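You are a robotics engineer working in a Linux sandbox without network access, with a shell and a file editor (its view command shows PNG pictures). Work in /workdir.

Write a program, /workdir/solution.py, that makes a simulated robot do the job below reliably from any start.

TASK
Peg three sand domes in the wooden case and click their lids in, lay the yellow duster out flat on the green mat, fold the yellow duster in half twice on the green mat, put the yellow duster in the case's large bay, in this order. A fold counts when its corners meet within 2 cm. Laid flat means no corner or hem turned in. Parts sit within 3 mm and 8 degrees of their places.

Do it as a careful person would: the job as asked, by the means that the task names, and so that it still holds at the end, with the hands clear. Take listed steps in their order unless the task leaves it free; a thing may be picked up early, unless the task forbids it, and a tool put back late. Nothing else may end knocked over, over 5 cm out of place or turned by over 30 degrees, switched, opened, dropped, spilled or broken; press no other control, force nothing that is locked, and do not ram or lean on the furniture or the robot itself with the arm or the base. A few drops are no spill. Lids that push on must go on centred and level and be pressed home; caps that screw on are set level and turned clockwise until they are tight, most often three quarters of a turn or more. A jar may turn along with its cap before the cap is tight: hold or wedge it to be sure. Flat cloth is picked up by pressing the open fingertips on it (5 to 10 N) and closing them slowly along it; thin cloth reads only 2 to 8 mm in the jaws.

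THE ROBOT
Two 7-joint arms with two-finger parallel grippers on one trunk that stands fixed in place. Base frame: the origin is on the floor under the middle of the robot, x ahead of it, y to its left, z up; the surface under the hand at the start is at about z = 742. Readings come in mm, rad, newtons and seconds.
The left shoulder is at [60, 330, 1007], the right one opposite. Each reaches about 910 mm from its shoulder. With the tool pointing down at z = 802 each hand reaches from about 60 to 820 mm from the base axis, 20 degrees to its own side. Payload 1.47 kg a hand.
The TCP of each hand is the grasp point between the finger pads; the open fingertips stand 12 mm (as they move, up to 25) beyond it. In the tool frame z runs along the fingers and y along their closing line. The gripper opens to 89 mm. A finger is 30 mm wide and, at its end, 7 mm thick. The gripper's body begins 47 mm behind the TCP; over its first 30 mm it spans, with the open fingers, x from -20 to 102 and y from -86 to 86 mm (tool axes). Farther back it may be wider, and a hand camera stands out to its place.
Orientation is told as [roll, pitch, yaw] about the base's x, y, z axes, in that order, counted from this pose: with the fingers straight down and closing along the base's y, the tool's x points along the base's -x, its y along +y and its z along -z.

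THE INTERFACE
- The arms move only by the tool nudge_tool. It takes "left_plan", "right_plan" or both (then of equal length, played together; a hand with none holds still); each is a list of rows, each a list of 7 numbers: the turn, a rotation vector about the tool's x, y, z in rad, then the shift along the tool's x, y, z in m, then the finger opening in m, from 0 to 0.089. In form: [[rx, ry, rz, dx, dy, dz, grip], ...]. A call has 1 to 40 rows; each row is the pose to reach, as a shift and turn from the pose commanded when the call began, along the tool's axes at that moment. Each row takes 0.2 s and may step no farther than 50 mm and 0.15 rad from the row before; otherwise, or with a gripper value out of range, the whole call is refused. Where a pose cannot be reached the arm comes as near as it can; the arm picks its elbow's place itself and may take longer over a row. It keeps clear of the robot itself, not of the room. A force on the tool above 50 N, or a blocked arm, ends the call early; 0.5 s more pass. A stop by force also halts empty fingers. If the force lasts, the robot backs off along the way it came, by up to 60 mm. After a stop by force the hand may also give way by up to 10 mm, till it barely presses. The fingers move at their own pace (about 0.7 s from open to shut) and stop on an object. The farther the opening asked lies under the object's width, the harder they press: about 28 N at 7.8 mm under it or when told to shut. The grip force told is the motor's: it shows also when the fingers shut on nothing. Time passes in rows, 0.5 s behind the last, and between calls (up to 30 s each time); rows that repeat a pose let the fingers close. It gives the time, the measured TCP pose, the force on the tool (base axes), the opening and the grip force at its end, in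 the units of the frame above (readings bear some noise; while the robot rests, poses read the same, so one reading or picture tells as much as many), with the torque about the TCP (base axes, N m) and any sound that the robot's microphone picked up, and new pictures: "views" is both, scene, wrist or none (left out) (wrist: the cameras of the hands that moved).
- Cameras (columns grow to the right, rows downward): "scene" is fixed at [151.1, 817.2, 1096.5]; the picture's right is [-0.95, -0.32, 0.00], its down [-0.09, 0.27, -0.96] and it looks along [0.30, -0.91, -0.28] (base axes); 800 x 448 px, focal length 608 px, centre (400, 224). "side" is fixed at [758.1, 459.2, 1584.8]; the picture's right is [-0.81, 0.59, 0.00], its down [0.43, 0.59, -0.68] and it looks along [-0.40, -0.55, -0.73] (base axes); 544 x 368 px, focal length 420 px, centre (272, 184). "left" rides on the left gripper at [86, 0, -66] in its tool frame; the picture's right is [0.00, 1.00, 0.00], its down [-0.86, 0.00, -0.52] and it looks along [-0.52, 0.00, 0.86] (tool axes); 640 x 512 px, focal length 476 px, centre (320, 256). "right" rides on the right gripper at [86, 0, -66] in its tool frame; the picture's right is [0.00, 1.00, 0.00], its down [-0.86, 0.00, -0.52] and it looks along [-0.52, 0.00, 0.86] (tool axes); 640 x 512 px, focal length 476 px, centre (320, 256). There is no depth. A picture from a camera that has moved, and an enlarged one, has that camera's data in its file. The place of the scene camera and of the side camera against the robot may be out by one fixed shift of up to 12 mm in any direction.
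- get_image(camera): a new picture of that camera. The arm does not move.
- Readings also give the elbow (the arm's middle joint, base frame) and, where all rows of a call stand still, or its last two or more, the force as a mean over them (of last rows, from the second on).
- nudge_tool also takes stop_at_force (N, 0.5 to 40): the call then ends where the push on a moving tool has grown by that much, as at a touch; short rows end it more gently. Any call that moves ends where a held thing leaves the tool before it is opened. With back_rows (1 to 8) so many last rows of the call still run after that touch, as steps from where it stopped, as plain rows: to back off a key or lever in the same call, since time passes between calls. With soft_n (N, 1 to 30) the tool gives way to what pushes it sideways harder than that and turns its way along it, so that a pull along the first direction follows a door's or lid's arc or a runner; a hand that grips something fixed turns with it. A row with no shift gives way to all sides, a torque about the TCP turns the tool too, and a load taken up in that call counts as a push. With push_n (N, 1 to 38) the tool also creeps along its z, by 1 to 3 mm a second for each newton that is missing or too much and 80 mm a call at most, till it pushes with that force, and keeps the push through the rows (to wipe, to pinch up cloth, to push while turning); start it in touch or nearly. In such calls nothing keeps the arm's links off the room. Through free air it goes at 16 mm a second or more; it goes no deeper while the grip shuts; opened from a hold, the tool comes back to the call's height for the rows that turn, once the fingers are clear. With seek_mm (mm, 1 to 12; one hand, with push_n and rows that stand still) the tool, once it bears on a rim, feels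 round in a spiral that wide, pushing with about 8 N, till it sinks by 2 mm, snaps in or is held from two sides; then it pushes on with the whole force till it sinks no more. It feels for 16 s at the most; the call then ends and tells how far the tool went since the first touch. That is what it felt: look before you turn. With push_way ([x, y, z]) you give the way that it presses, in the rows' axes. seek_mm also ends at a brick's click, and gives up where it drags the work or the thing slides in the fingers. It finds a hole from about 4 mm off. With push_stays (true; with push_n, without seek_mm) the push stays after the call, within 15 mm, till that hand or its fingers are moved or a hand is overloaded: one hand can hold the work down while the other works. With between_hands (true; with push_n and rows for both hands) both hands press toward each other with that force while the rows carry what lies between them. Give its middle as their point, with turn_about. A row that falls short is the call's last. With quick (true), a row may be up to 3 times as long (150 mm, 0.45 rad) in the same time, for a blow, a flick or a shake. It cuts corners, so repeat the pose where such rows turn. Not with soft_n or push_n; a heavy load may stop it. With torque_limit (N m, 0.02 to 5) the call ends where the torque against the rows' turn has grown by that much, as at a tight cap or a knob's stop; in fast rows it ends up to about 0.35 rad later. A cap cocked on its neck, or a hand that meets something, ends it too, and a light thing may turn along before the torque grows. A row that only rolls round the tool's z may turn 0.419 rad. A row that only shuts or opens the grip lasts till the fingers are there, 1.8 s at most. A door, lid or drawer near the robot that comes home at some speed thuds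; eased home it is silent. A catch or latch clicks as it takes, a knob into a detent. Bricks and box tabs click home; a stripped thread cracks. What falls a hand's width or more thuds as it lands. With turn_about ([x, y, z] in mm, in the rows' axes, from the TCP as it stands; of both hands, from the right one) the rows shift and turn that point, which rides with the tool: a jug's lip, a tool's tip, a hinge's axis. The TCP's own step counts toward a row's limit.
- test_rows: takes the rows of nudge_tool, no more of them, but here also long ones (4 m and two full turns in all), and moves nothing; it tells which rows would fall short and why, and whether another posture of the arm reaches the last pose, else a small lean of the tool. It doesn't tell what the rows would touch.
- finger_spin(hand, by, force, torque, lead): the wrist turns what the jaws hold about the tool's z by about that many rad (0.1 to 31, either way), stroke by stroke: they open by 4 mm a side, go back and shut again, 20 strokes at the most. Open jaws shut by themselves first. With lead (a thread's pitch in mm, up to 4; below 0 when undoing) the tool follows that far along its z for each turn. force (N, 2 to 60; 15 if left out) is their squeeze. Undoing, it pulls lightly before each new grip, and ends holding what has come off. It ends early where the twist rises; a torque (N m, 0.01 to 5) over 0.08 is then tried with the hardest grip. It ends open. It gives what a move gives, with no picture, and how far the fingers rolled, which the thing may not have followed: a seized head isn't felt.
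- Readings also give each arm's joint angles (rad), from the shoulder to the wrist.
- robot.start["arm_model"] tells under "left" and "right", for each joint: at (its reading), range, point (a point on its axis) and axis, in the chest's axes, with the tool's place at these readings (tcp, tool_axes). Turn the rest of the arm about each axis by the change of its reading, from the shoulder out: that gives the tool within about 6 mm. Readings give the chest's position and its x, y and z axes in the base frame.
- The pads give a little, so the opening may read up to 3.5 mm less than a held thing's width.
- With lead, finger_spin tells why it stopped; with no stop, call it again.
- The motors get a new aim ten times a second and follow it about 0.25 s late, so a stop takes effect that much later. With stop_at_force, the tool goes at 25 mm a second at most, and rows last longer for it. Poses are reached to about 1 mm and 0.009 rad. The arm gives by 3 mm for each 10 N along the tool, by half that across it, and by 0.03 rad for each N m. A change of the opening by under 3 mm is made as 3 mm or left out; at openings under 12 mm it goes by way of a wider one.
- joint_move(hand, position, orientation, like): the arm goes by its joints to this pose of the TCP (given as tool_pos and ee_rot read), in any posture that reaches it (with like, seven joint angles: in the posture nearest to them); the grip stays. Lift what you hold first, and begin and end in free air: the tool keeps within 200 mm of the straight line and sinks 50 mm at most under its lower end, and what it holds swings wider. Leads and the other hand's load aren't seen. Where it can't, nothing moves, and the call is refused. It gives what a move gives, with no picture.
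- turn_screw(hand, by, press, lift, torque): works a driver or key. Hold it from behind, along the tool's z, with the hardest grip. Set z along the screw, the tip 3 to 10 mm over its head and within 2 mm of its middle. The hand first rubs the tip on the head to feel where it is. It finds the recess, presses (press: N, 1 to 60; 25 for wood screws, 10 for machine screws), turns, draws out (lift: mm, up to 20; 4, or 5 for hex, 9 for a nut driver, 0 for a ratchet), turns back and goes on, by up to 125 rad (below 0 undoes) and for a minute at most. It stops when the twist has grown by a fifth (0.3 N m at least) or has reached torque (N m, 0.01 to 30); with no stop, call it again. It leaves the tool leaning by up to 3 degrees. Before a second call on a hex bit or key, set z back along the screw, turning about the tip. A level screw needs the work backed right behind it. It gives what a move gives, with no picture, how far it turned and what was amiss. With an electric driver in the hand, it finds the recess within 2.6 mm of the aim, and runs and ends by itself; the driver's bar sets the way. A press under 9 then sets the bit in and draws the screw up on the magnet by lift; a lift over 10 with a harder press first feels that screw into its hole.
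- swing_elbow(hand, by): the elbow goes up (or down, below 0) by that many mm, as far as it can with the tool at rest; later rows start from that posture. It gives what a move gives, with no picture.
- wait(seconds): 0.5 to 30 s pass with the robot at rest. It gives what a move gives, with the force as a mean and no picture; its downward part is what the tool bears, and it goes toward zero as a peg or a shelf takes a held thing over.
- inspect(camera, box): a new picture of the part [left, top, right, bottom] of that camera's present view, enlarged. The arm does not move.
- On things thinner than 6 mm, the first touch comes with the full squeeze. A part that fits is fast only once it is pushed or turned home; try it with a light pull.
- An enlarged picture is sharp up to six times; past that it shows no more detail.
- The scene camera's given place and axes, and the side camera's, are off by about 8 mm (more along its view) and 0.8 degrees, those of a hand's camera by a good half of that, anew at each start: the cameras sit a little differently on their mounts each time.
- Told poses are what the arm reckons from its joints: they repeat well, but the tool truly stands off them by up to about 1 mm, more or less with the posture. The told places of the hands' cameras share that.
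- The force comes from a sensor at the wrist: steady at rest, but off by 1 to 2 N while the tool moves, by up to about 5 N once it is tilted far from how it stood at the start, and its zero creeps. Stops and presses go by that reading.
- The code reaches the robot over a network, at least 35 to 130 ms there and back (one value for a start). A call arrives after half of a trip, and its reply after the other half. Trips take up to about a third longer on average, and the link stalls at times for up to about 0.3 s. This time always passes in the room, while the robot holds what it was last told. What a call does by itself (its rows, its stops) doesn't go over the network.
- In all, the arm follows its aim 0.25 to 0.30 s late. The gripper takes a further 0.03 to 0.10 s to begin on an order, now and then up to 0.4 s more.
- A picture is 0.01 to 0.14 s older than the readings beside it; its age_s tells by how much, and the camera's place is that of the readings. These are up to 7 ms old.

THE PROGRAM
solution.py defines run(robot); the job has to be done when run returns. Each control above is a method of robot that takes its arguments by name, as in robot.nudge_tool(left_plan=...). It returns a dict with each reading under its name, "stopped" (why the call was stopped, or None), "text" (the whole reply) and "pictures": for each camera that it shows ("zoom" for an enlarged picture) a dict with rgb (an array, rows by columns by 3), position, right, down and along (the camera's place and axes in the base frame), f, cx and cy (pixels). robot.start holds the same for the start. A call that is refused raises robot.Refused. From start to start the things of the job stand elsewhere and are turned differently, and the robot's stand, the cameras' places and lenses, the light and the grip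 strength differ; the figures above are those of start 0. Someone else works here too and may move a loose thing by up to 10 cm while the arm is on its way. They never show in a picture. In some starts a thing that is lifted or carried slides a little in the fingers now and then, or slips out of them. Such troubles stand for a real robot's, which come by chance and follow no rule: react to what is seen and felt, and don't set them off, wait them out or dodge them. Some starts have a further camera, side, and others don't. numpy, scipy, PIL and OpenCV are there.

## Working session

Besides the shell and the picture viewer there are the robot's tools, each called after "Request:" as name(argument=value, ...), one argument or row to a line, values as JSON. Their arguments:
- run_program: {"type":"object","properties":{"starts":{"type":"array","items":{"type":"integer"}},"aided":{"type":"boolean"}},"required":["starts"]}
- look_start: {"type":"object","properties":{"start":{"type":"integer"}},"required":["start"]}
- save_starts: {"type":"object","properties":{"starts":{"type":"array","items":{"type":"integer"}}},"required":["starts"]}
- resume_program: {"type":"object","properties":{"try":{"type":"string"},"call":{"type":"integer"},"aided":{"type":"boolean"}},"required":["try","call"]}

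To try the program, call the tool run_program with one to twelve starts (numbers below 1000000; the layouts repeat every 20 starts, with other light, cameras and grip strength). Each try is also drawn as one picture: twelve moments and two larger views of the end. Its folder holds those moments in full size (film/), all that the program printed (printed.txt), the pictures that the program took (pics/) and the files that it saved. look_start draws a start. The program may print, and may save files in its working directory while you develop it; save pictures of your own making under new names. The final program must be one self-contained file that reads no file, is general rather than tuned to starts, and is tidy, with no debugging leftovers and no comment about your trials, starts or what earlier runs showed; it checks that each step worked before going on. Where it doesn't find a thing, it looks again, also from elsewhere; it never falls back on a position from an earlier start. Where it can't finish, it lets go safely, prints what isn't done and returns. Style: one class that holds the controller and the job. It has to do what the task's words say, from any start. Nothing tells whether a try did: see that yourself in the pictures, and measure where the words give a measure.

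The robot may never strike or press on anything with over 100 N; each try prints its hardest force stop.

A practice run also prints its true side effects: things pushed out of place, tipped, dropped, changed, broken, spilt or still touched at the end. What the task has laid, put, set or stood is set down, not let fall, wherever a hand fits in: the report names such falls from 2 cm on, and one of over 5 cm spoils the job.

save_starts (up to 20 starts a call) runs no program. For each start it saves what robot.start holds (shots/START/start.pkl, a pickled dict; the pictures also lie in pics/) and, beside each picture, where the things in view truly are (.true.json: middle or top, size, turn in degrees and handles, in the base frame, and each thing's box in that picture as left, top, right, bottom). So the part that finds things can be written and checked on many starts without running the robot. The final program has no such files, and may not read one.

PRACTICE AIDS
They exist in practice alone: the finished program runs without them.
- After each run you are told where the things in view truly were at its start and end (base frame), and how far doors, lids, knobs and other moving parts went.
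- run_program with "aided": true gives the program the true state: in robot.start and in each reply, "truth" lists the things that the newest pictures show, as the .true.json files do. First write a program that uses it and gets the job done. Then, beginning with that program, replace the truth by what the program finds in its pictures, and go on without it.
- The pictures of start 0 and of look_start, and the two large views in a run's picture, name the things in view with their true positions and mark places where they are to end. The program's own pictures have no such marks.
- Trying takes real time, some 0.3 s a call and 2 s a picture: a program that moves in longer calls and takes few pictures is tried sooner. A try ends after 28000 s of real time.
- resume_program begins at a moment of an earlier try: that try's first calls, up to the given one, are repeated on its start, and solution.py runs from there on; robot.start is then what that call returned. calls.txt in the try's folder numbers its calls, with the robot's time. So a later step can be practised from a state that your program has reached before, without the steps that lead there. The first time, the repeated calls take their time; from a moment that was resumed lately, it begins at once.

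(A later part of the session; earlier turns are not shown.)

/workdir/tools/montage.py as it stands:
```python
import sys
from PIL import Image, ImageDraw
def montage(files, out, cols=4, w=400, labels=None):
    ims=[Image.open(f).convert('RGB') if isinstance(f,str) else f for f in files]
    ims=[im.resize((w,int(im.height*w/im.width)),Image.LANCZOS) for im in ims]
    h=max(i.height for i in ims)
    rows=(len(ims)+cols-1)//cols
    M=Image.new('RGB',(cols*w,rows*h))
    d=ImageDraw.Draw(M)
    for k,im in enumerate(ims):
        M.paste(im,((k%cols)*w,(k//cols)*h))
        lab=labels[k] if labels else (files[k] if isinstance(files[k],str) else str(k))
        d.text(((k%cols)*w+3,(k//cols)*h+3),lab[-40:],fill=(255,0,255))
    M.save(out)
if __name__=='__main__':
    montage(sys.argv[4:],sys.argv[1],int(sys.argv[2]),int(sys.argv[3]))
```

View /workdir/tmp/a.png

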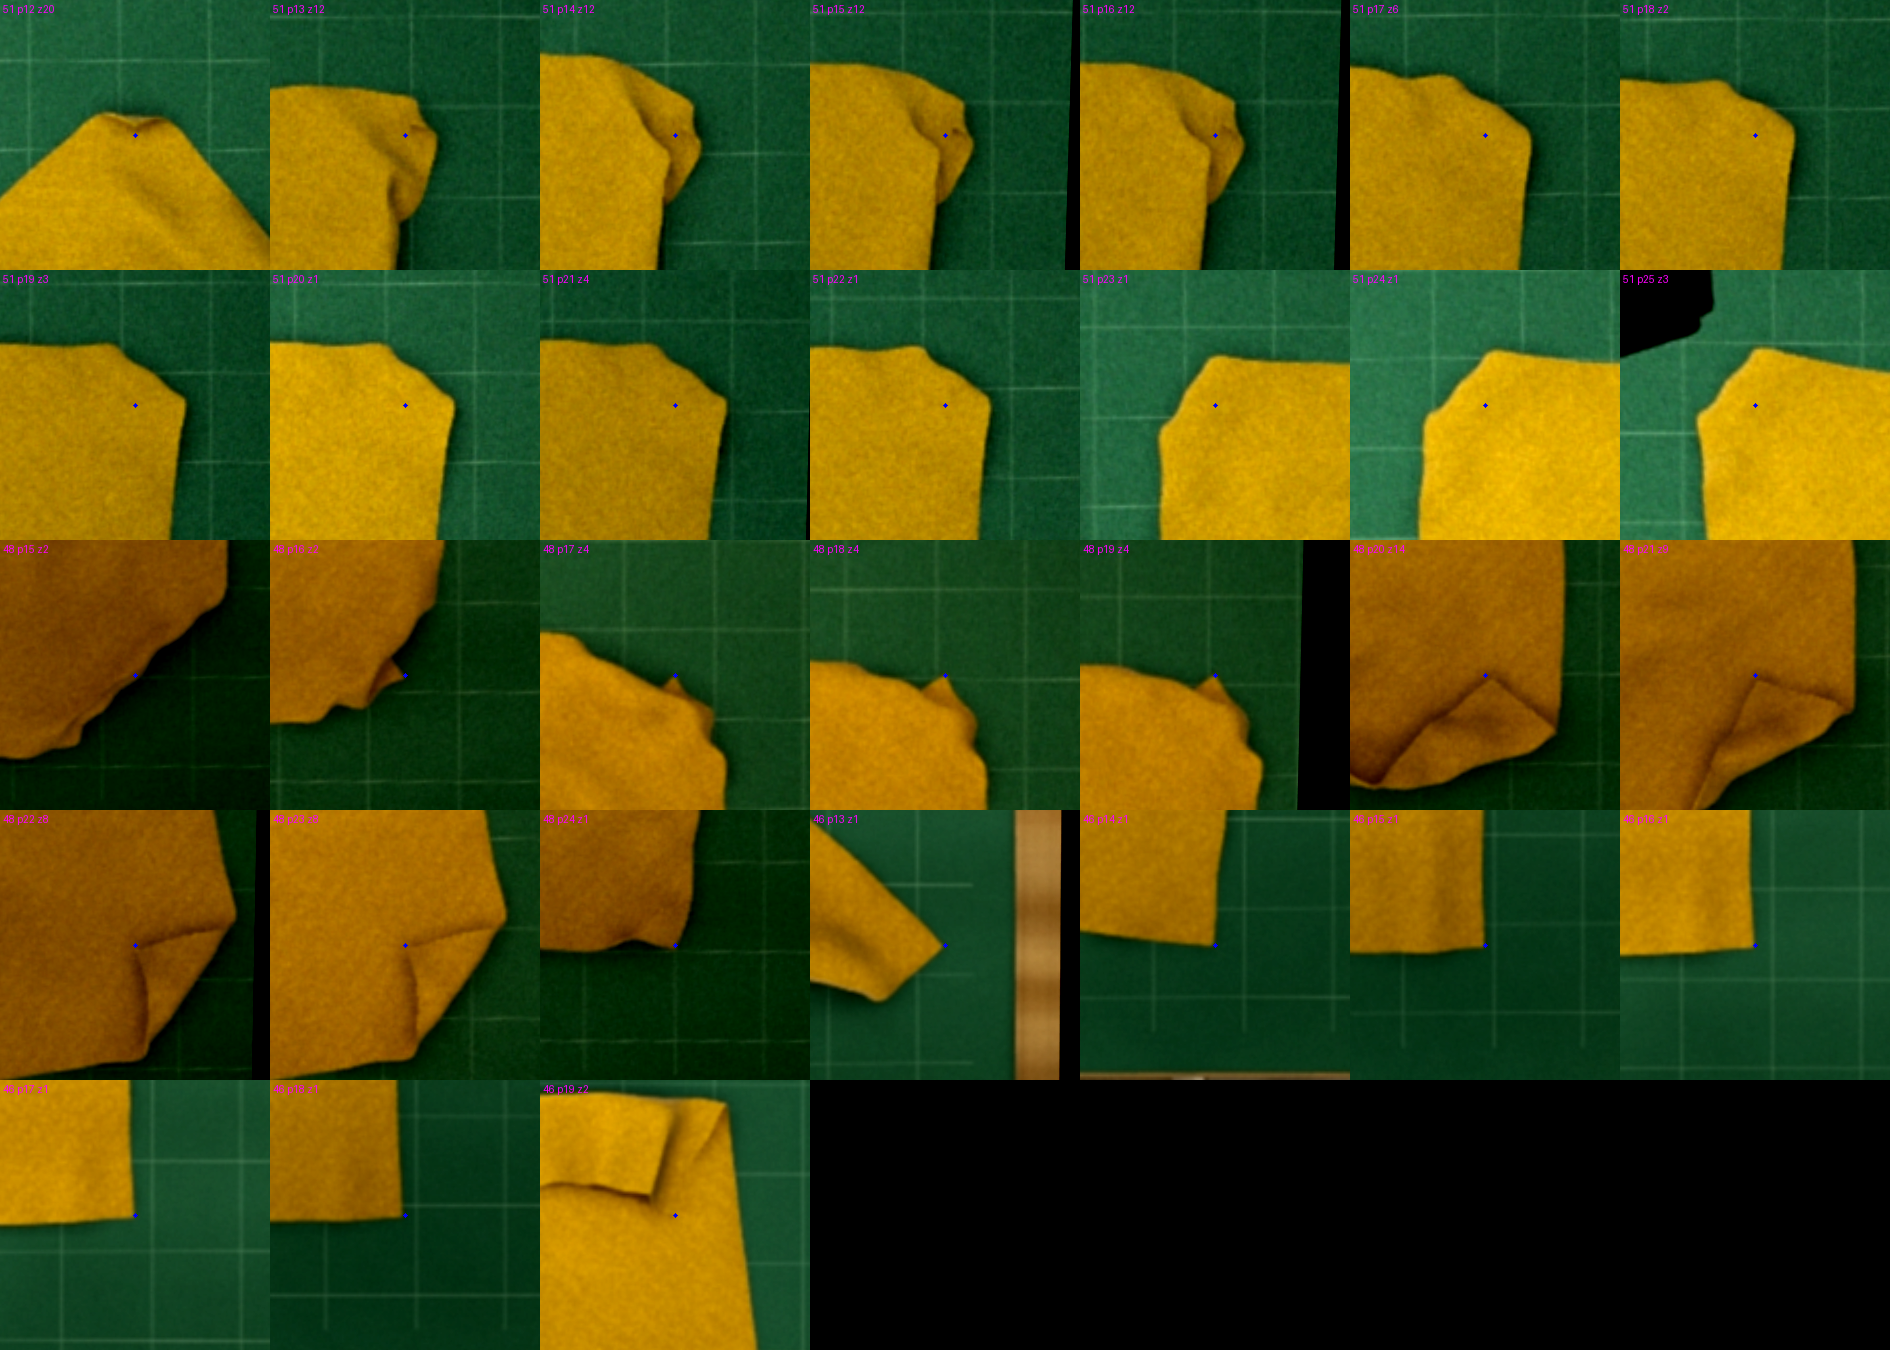

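```bash
cd /workdir && for s in 48 51 46 40; do echo == $s; grep -E "lacks|held|stroked|DO (stroke|again)|ROUND" runs/043_start$s/log.txt | grep -B5 -A1 -E "DO (stroke|again)" | grep -v -E "^--|DO" | sed -e 's/\.0\b//g' -e "s/'//g" -e 's/ w[0-9.]* ff[0-9.]*//g' -e 's/ o\[[^]]*\]//g' | cut -c1-150 | head -n 21; done; python3 tools/montage.py tmp/a.png 4 470 runs/043_start50/p2[56]_corner*.png runs/043_start45/p3[34]_corner*.png runs/043_start45/p*_pinched*.png runs/043_start46/p*_pinched*.png
```

```text
== 48
 268 lacks [26, 11, -4, -2, -2, -2, 9, 0, -5, -5, -5, 3]
 275.3 held l [470.6, -104.4, 772.8] F[-0.3, 0.4, 0.4] | r [694, -315.6, 768] F[-0.9, 0.5, 5.9]
 278.1 stroked l [395.1, -31.7, 768.7] F[-0.4, 0.5, 0.3] | r [694.1, -315.6, 768] F[-0.6, 0.7, 6]
 283.1 held l [471.7, -105.2, 767.9] F[-0.8, 0.6, 6.6] | r [693.7, -315.8, 773.8] F[0.4, 0.3, 0.7]
 285.9 stroked l [473.3, -106.2, 768.1] F[2.1, -2.1, 4.6] | r [768.6, -385.7, 769.4] F[-3.3, 3.4, 1.9]
 291.4 ROUND after 31 area 92665 (sides, [305, 298, 327, 300], wavy, 20, blunt, [3, 1, 31, 1], skew, 57)
 320.8 lacks [-14, 26, 49, 52, 42, 33, 47, 32, 17, 8, 2, -6]
 329.3 held l [437.3, -161.5, 776.4] F[-0.1, 0.6, 0.5] | r [584.5, -149.2, 769.2] F[-0.9, -0.2, 7.8]
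 332.1 stroked l [332.8, -176.1, 771.3] F[-0.6, 0.4, 0.3] | r [584.4, -148.9, 769.2] F[-1.2, -0.6, 7.9]
 336.9 held l [438.2, -162.8, 770] F[-1.1, 1.2, 5.1] | r [584, -150.1, 775.5] F[-0.1, 0.3, 0.3]
 339.7 stroked l [438.3, -162.9, 770] F[-1.1, 1, 5.1] | r [687.8, -134.9, 770.8] F[0.4, 0.6, 0.9]
 344.5 ROUND after 37 area 96076 (sides, [319, 293, 327, 317], wavy, 31, blunt, [9, 39, 4, 4], skew, 19)
 344.5 lacks [16, 46, 9, -2, -1, 14, 52, 58, 8, 4, 5, 1]
 352 held l [342.6, -127.6, 772.7] F[-0.8, 0.2, 0.3] | r [371.9, -276.9, 767.7] F[-0.3, -0.4, 5.4]
 354.8 stroked l [322.8, -24.7, 768.2] F[-0.1, 0.6, 0.3] | r [371.9, -276.6, 767.7] F[-0.5, -0.8, 8.5]
 359.6 held l [343.1, -128.7, 768.1] F[-0.6, 0.8, 6.7] | r [371, -276.4, 772.3] F[0.1, 0.2, 0.8]
 362.4 stroked l [342.6, -130.5, 768.1] F[0.3, -2.9, 4.8] | r [391.1, -378.9, 768.3] F[-0.4, 4.7, 0.4]
 367.1 ROUND after 41 area 101671 (sides, [330, 312, 331, 313], wavy, 30, blunt, [1, 43, 3, 2], skew, 1)
== 51
 175.1 lacks [7, 16, 32, 31, 30, 28, 15, 2, 2, 0, -1, 1]
 185.7 held l [465, -80.2, 773.2] F[0, -0.3, 0.4] | r [460.6, -239.4, 768.1] F[-2, -0.2, 5.8]
 188.4 stroked l [468, 25.4, 769.7] F[0, -0.2, 0.5] | r [460.7, -239.3, 768] F[-1.9, 0, 6]
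 193.2 held l [465.4, -81.4, 769.3] F[-0.3, -0.1, 5.9] | r [459.9, -238.5, 772.7] F[-0.4, 0.2, 0]
 195.9 stroked l [465.4, -81.3, 769.3] F[0, -0.4, 5.6] | r [454.9, -343.3, 769.1] F[-0.4, 0.3, 0]
 202.8 ROUND after 35 area 93128 (sides, [327, 285, 330, 280], wavy, 17, blunt, [1, 10, 5, 4], skew, 6)
 236 lacks [13, 49, 17, 0, 0, -2, 6, 69, 45, 43, 38, 38]
 245.4 held l [461.6, -275.7, 776.8] F[-0.2, -0.4, 0.7] | r [589, -294.2, 768.2] F[-1.5, 0.3, 7]
 248.2 stroked l [361.1, -267.6, 772.9] F[-0.3, -0.3, 0.6] | r [589, -294.1, 768.2] F[-1.6, 0.4, 7.1]
 252.7 held l [461.9, -278.6, 771.9] F[-0.5, 1, 5.6] | r [588.8, -293.9, 773.7] F[-0.7, 0.3, 0.5]
 255.5 stroked l [462.4, -278.7, 771.5] F[0.8, -0.5, 4.8] | r [693.3, -302.6, 769.6] F[-0.4, 0.1, 0.2]
 260.3 ROUND after 38 area 90847 (sides, [277, 327, 284, 328], wavy, 19, blunt, [1, 17, 4, 28], skew, 1)
 260.3 lacks [7, 47, 16, 2, 3, 1, -1, 46, 32, 28, 29, 39]
 267.1 held l [436.4, -66.1, 772.3] F[-0.4, 0, 0.6] | r [606.5, -272.4, 768.1] F[-2, 0.5, 6.4]
 270 stroked l [370.8, 15.5, 768.5] F[0.4, -1, 1.8] | r [606.5, -272.4, 768.1] F[-1.3, 0.5, 6.2]
 274.9 held l [436.4, -66.6, 768.1] F[-1.1, 0.9, 6.2] | r [604, -272.4, 773.9] F[-0.6, 0, 0.4]
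 277.6 stroked l [436.5, -66.6, 768.1] F[-0.9, 0.7, 6.2] | r [670.2, -353.9, 769.2] F[-0.5, 0.4, 0.3]
 283 ROUND after 19 area 103246 (sides, [311, 331, 317, 331], wavy, 15, blunt, [4, 21, 2, 3], skew, 19)
 283 lacks [7, 26, -3, -2, 1, -1, -4, 10, -1, -3, -4, -5]
 289.8 held l [388.9, -36.6, 772.4] F[-0.2, -0.3, 0.7] | r [601.6, -277.4, 769.3] F[-1.6, -0.5, 7]
 291.6 stroked l [363, -6.2, 769] F[-0.1, -0.4, 0.6] | r [601.5, -277.4, 769.3] F[-1.4, -0.4, 7.1]
== 46
 198.8 lacks [5, 25, 3, -1, 0, -3, -5, 0, -2, -4, -4, -3]
 205.7 held l [658.2, -212.7, 777.2] F[-0.7, 0.8, -0.7] | r [453, -447.7, 767.3] F[-1.4, 1.1, 6.4]
 208.4 stroked l [731.8, -137, 773.1] F[-0.7, 0.7, -1] | r [453, -447.7, 767.3] F[-1.6, 0.9, 6.1]
 213.3 held l [663.1, -216.6, 771.4] F[-1.3, 1.7, 3.1] | r [450.6, -447.3, 772.5] F[-0.6, 0.1, 0]
 216.1 stroked l [663.2, -216.7, 771.4] F[-1.1, 1.4, 2.8] | r [378.2, -522.9, 768.6] F[-0.4, 0, -0.1]
 220.2 ROUND after 18 area 104102 (sides, [315, 334, 312, 331], wavy, 13, blunt, [1, 3, 0, 20], skew, 4)
 259.9 lacks [42, 7, 49, 39, 32, 31, 42, 19, 14, 13, 14, 14]
 266.9 held l [445.4, -237.8, 775.9] F[-0.6, 0.3, -0.7] | r [591.6, -228.8, 769.9] F[-2.1, -0.4, 6.5]
 269.7 stroked l [342.2, -252.8, 772] F[-0.8, 0.4, -1] | r [591.6, -228.8, 769.9] F[-2.1, -0.5, 6.4]
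 274.5 held l [446.7, -241.2, 770.5] F[-1.6, 1.6, 6.3] | r [591, -229, 776] F[-0.5, 0.2, -0.6]
 277.2 stroked l [446.8, -241.2, 770.5] F[-1.5, 1.2, 6] | r [694.2, -213.1, 771.4] F[-0.4, 0.4, -0.2]
 282 ROUND after 39 area 92908 (sides, [308, 262, 321, 340], wavy, 11, blunt, [4, 1, 2, 15], skew, 57)
 282 lacks [8, 19, 2, 12, 28, 45, 61, 3, 1, -2, -5, -7]
 288.6 held l [457.9, -364, 776.6] F[-1.1, 0.5, -1] | r [640.3, -353.2, 768] F[-2.1, 0, 7.1]
 291.3 stroked l [354.8, -378.7, 772.9] F[-1.2, 0.5, -1] | r [640.3, -353.2, 768] F[-1.9, 0.1, 7]
 296.1 held l [460.6, -369.5, 770.8] F[-1.6, 2, 4.7] | r [637.8, -352.8, 775.2] F[-0.4, 0.2, -0.3]
 298.9 stroked l [460.7, -369.4, 770.1] F[-1.3, 1.8, 4.3] | r [741.8, -337.8, 770.9] F[-0.3, 0, -0.2]
 303 ROUND after 35 area 97530 (sides, [310, 297, 310, 347], wavy, 30, blunt, [5, 2, 37, 19], skew, 30)
 303 lacks [46, 26, 0, -5, -8, 21, 61, 2, 2, 2, 2, 43]
 310.1 held l [432.8, -275.7, 773.6] F[-0.3, 0, -0.6] | r [648, -440.7, 767.8] F[-2.2, 0.4, 6.6]
 312.9 stroked l [349.2, -211.2, 770.2] F[-0.1, 0.1, -0.4] | r [648.1, -440.7, 767.8] F[-2, 0.2, 6.6]
== 40
 362.4 lacks [35, 12, 2, 2, 0, -5, 1, 63, 45, 25, 3, 1]
 369.3 held l [410.4, -209.3, 772.9] F[0.4, 0.6, 0.1] | r [424.9, -355.4, 768.7] F[-0.4, -0.8, 5.4]
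 372.1 stroked l [400.1, -104.6, 768.2] F[-0.1, 0.4, 0.1] | r [424.9, -355.4, 768.7] F[-0.5, -1.1, 5.7]
 376.8 held l [411, -210.5, 766.8] F[-0.6, 2.3, 7.1] | r [422.6, -356.7, 774.2] F[-0.2, -0.3, 0.3]
 379.6 stroked l [410.9, -212, 767.1] F[0.2, -0.8, 5.6] | r [433.1, -461.5, 769.2] F[-0.1, -0.2, -0.1]
 383.6 ROUND after 41 area 90515 (sides, [258, 318, 341, 303], wavy, 15, blunt, [6, 4, 24, 7], skew, 51)
 428.2 lacks [8, 20, -1, -1, -2, -4, -6, 9, 2, 0, -2, -7]
 434.3 held l [658.9, -181.9, 777.1] F[-1.7, 1, 0.3] | r [452.2, -415, 768] F[-0.7, -0.3, 6.4]
 437.1 stroked l [731.1, -105.8, 773.3] F[-2.2, 1.1, -0.1] | r [452.3, -415, 768] F[-1.4, -0.2, 6.8]
 442 held l [660.1, -183.4, 770.4] F[-1.8, 0.9, 1.2] | r [450.9, -414.5, 771.8] F[-0.1, -0.4, 0.4]
 444.8 stroked l [660.1, -183.4, 770.4] F[-1.9, 0.9, 1.4] | r [378, -490.2, 768.3] F[0, -0.1, 0.1]
 448.8 ROUND after 10 area 102043 (sides, [304, 327, 317, 332], wavy, 8, blunt, [1, 12, 1, 5], skew, 19)
 448.8 lacks [5, 18, -2, -2, 2, 1, -2, 5, 3, 3, -3, -7]
 454.9 held l [659.6, -187.4, 777] F[-2, 1.2, 0.3] | r [447.2, -434.2, 768.1] F[-1.5, 0, 6.7]
 457.7 stroked l [731.3, -110.9, 773.8] F[-1.8, 0.8, -0.1] | r [447.2, -434.2, 768.1] F[-1.4, 0, 6.5]
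 462.6 held l [661.4, -189.3, 770.5] F[-2.4, 1.2, 1.8] | r [446.2, -434, 772.1] F[0, -0.1, -0.1]
 465.4 stroked l [658.3, -193.4, 770.8] F[-5.3, -3.4, 2.8] | r [377, -509.4, 768.5] F[4.1, 5, 0.4]
 470.1 ROUND after inf area 34112 None
```

View /workdir/tmp/a.png

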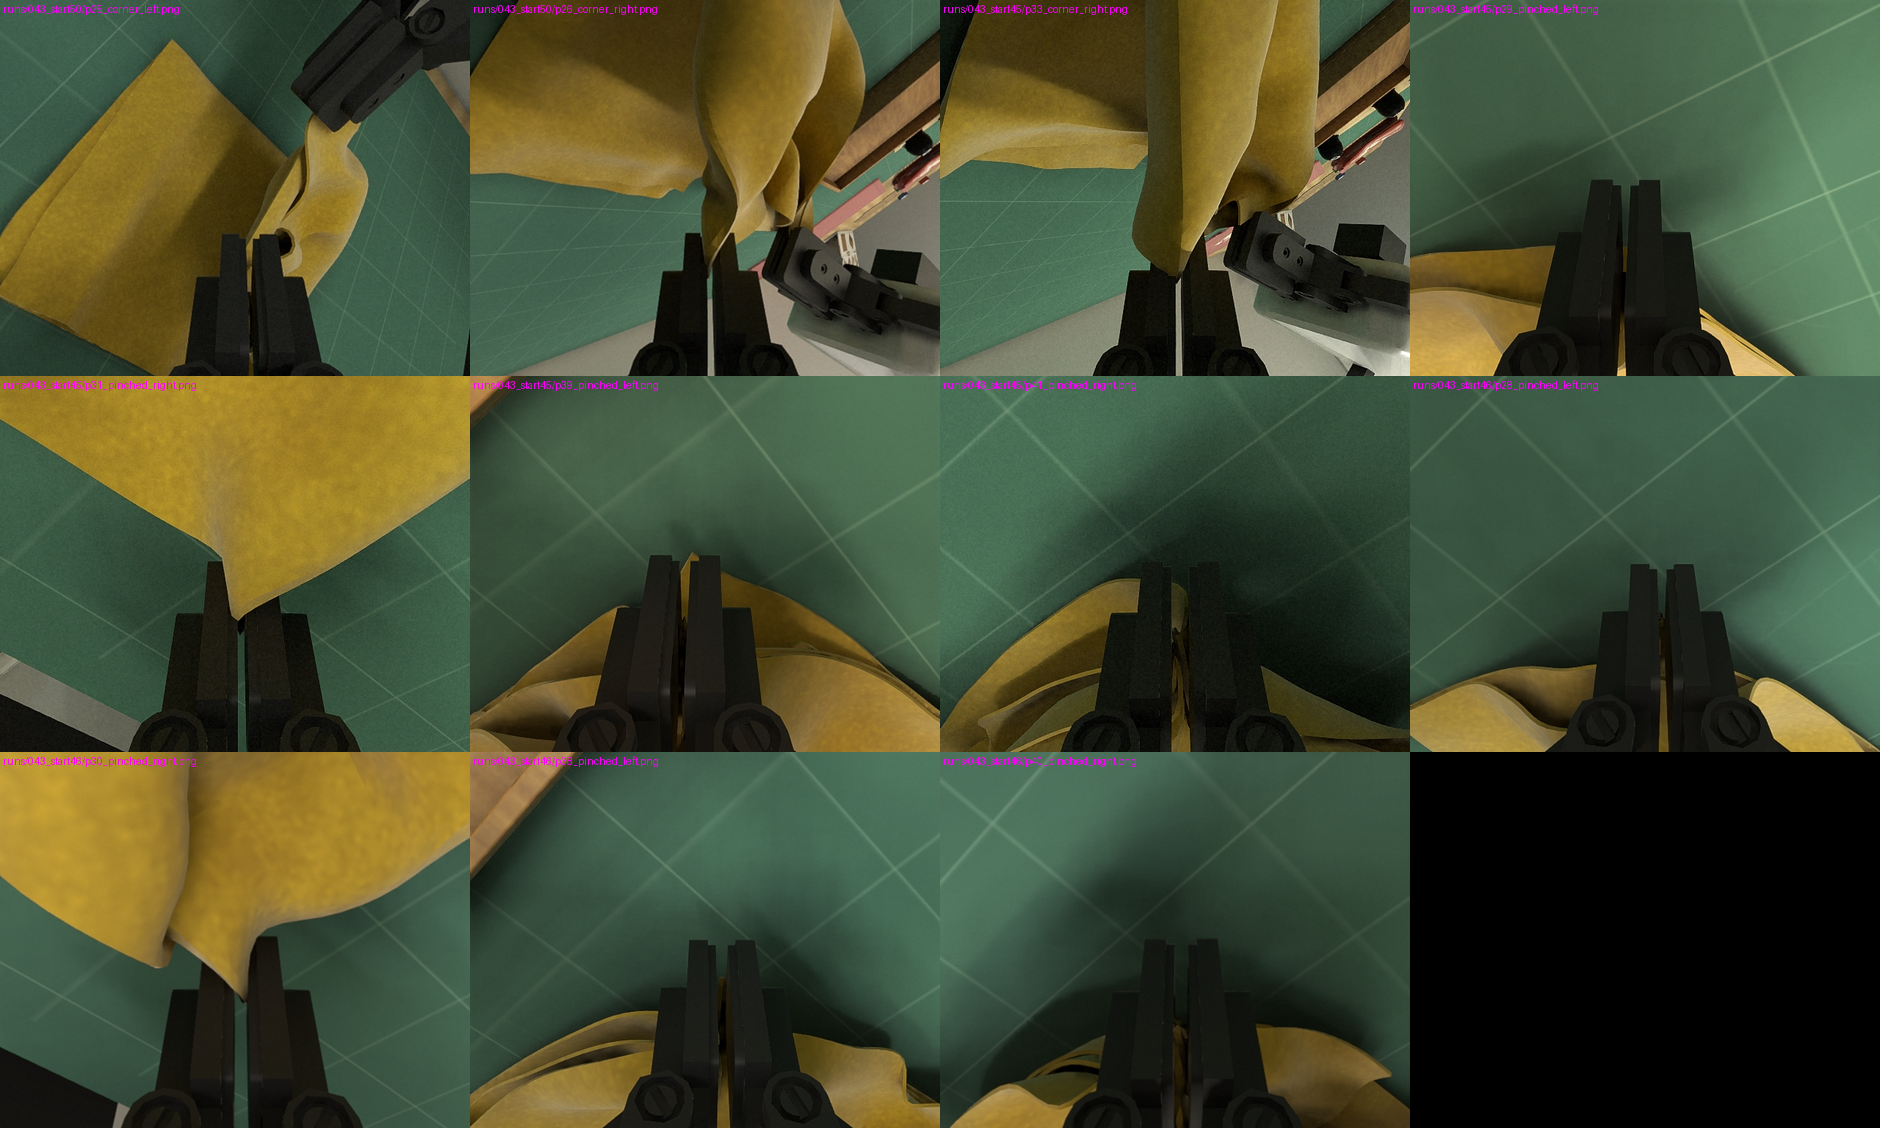

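```bash
cd /workdir; wc -l src/*; cat tools/build.sh; cat src/a_head.py src/b_job.py src/x_full.py src/x_run.py
```

```text
   144 src/a_head.py
    26 src/a_solid.py
     3 src/b_job.py
   280 src/b_motion.py
   116 src/c_fit.py
   133 src/c_vision.py
   192 src/d_0survey.py
   331 src/d_1parts.py
   461 src/e_cloth.py
   310 src/e_fold.py
    22 src/x_cloth.py
    88 src/x_flip.py
    26 src/x_fold.py
     9 src/x_full.py
    52 src/x_grip.py
    18 src/x_parts.py
    47 src/x_pinch.py
    13 src/x_run.py
     8 src/x_scoop.py
     7 src/x_stroke.py
    42 src/x_survey.py
    31 src/x_touch.py
     2 src/y_state.py
    87 src/z_debug.py
  2448 total
#!/bin/bash
# build.sh experiment-file
cd /workdir/src; cat a_head.py a_solid.py b_job.py b_motion.py c_vision.py c_fit.py $(ls d_*.py 2>/dev/null) $(ls e_*.py) z_debug.py y_state.py $1 x_run.py > ../solution.py; python3 -c "import ast;ast.parse(open('/workdir/solution.py').read())"
grep -oE "^    def \w+" ../solution.py | sort | uniq -d | sed 's/^/DUPLICATE/'
"""Pegs three domes in the case, clicks their lids in, then flattens, folds and stows the duster.

Lengths are in mm and angles in rad, in the base frame. A hand's attitude is (yaw, lean x, lean y):
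the fingers point from straight down towards (lean x, lean y) by that vector's length.
"""
import itertools
import json, time  #dbg
from types import SimpleNamespace

import cv2
import numpy as np
from PIL import Image  #dbg
from scipy.optimize import least_squares
from scipy.spatial.distance import cdist
from scipy.spatial.transform import Rotation

HANDS = ('left', 'right')
SIGN = {'left': 1, 'right': -1}
TABLE = 742.0
DOWN = np.diag([-1.0, 1.0, -1.0])
UP = np.array([0.0, 0.0, 1.0])
CAMERA, CAMERA_TILT = np.array([86.0, 0.0, -66.0]), 0.544
FINGERTIP = np.array([0.0, 0.0, 25.0])
PAD = 29.0
UPPER_ARM, FOREARM = 297.7, 351.2
# Balls that enclose a hand (tool axes), and the radii of those along its arm from the wrist back.
HAND_BALLS = np.array([[0, 0, 5, 22], [0, 0, -60, 48], [80, 0, -70, 34], [0, 0, -125, 48], [0, 0, -190, 50],
                       [0, 0, -247, 62]], float)
RADII = np.r_[HAND_BALLS[:, 3], 75, 60, 65, 90, 65]
HAND_EDGES = np.array([[102, 28, -47], [102, -28, -47], [104, 0, -80], [-20, 62, -47], [-20, -62, -47],
                       [20, 62, -47], [20, -62, -47], [-45, 0, -95]], float)
# Points on a finger: across it, outward from its pad, and back from its tip.
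FINGER = np.array([(x, y, z) for x in np.linspace(-14.5, 14.5, 7) for y, z in (
    (0, 0), (3.5, 0), (7, 0), (7, 4), (7, 8), (7, 12), (12, 17), (12, 21), (20, 26), (20, 34), (20, 45),
    (0, 6), (0, 12), (0, 18), (0, 24))])
LEANS = np.array([v for v in itertools.product(np.arange(-20, 21) * 0.05, repeat=2) if np.hypot(*v) < 1.03])

GRID = 50.0
CASE_HALF, BOARD_HALF = np.array([152.0, 115.0]), np.array([100.0, 55.0])
CASE_FLOOR, CASE_TOP, BOARD_TOP, PEG_TOP = TABLE + 6, TABLE + 24, TABLE + 8, TABLE + 13.3
BAY_OFFSET, BAY_HALF, PEG_OFFSET, PEG_BAY_HALF = 37.0, 109.0, -112.2, 33.8
PEG_ROW = (-68.5, 0.0, 68.5)
DUSTER = np.array([312.0, 330.0])
SIDE = DUSTER.mean()


class Trouble(Exception):
    """A step did not go as planned."""


def unit(v):
    v = np.asarray(v, float)
    return v / np.maximum(np.linalg.norm(v, axis=-1, keepdims=True), 1e-9)


def norm(v):
    return np.linalg.norm(v, axis=-1)


def wrap(angle, period=2 * np.pi):
    return (angle + period / 2) % period - period / 2


def heading(angle):
    return np.array([np.cos(angle), np.sin(angle)])


def bearing(v):
    return np.arctan2(v[..., 1], v[..., 0])


def perp(v):
    return np.array([-v[1], v[0]])


def cross(a, b):
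    return a[..., 0] * b[..., 1] - a[..., 1] * b[..., 0]


def at(xy, z):
    return np.array([xy[0], xy[1], z], float)


def local(xy, pose):
    """Places in the axes of a pose (x, y, angle) on the table."""
    ahead = heading(pose[2])
    return (np.asarray(xy)[..., :2] - pose[:2]) @ np.stack([ahead, perp(ahead)], 1)


def placed(xy, pose):
    ahead = heading(pose[2])
    return pose[:2] + np.asarray(xy) @ np.stack([ahead, perp(ahead)])


def outside(*beyond):
    """The distance from a block, given how far a point lies beyond each pair of its faces; negative within."""
    beyond = np.stack(np.broadcast_arrays(*beyond), -1)
    return norm(np.maximum(beyond, 0)) + np.minimum(beyond.max(-1), 0)


def tip_length(opening):
    """How far the fingertips stand beyond the TCP."""
    return FINGERTIP[2] - 13 * (opening / 89) ** 2.5


def finger_points(opening):
    return np.concatenate([FINGER * [1, side, -1] + [0, side * opening / 2, tip_length(opening)] for side in (1, -1)])


def axes_of(attitude):
    """The tool's axes (columns) for one attitude or an array of them."""
    o = np.asarray(attitude, float)
    zero = np.zeros_like(o[..., 0])
    lean = Rotation.from_rotvec(np.stack([o[..., 2], -o[..., 1], zero], -1))
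    return (lean * Rotation.from_rotvec(np.stack([zero, zero, o[..., 0]], -1))).as_matrix() @ DOWN


def attitude_of(axes, yaw_near):
    lean = unit(axes[:2, 2]) * np.arccos(np.clip(-axes[2, 2], -1, 1))
    upright = Rotation.from_rotvec([-lean[1], lean[0], 0]).as_matrix() @ axes
    return np.array([yaw_near + wrap(bearing(-upright[:2, 0]) - yaw_near), *lean])


def angle_between(axes_a, axes_b):
    return Rotation.from_matrix(axes_a.T @ axes_b).magnitude()


def project(pic, points):
    d = np.asarray(points, float) - pic['position']
    depth = np.maximum(d @ pic['along'], 1e-3)
    return np.stack([pic['cx'] + pic['f'] * (d @ pic['right']) / depth,
                     pic['cy'] + pic['f'] * (d @ pic['down']) / depth], -1)


def rays(pic, pixels):
    uv = np.asarray(pixels, float)
    return pic['along'] + ((uv[..., :1] - pic['cx']) * pic['right'] + (uv[..., 1:] - pic['cy']) * pic['down']) / pic['f']


def on_plane(pic, pixels, z):
    d = rays(pic, pixels)
    return pic['position'] + d * (z - pic['position'][2]) / d[..., 2:]


class Job:
    """The controller of both arms and the job that it does."""


    MODE = dict(parts=12, film=False, rounds=18, over=2, attempts=1)

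    def test(self):
        self.mode = dict(self.MODE)
        self.survey()
        self.look_over()
        self.log('DONE', self.put_duster_away())
        self.travel({h: self.rest_pose(h) for h in HANDS}, 860)


def run(robot):
    import traceback, io, contextlib
    if 'arm_model' not in robot.start:
        print('no model', list(robot.start)); robot.start['arm_model'] = Job.MODEL
    job = Job(robot)
    with open('log.txt', 'w') as f, contextlib.redirect_stdout(f):
        try:
            job.test()
        except Exception:
            print(traceback.format_exc())
    print('real %.0f' % (time.time() - job.t0))
```

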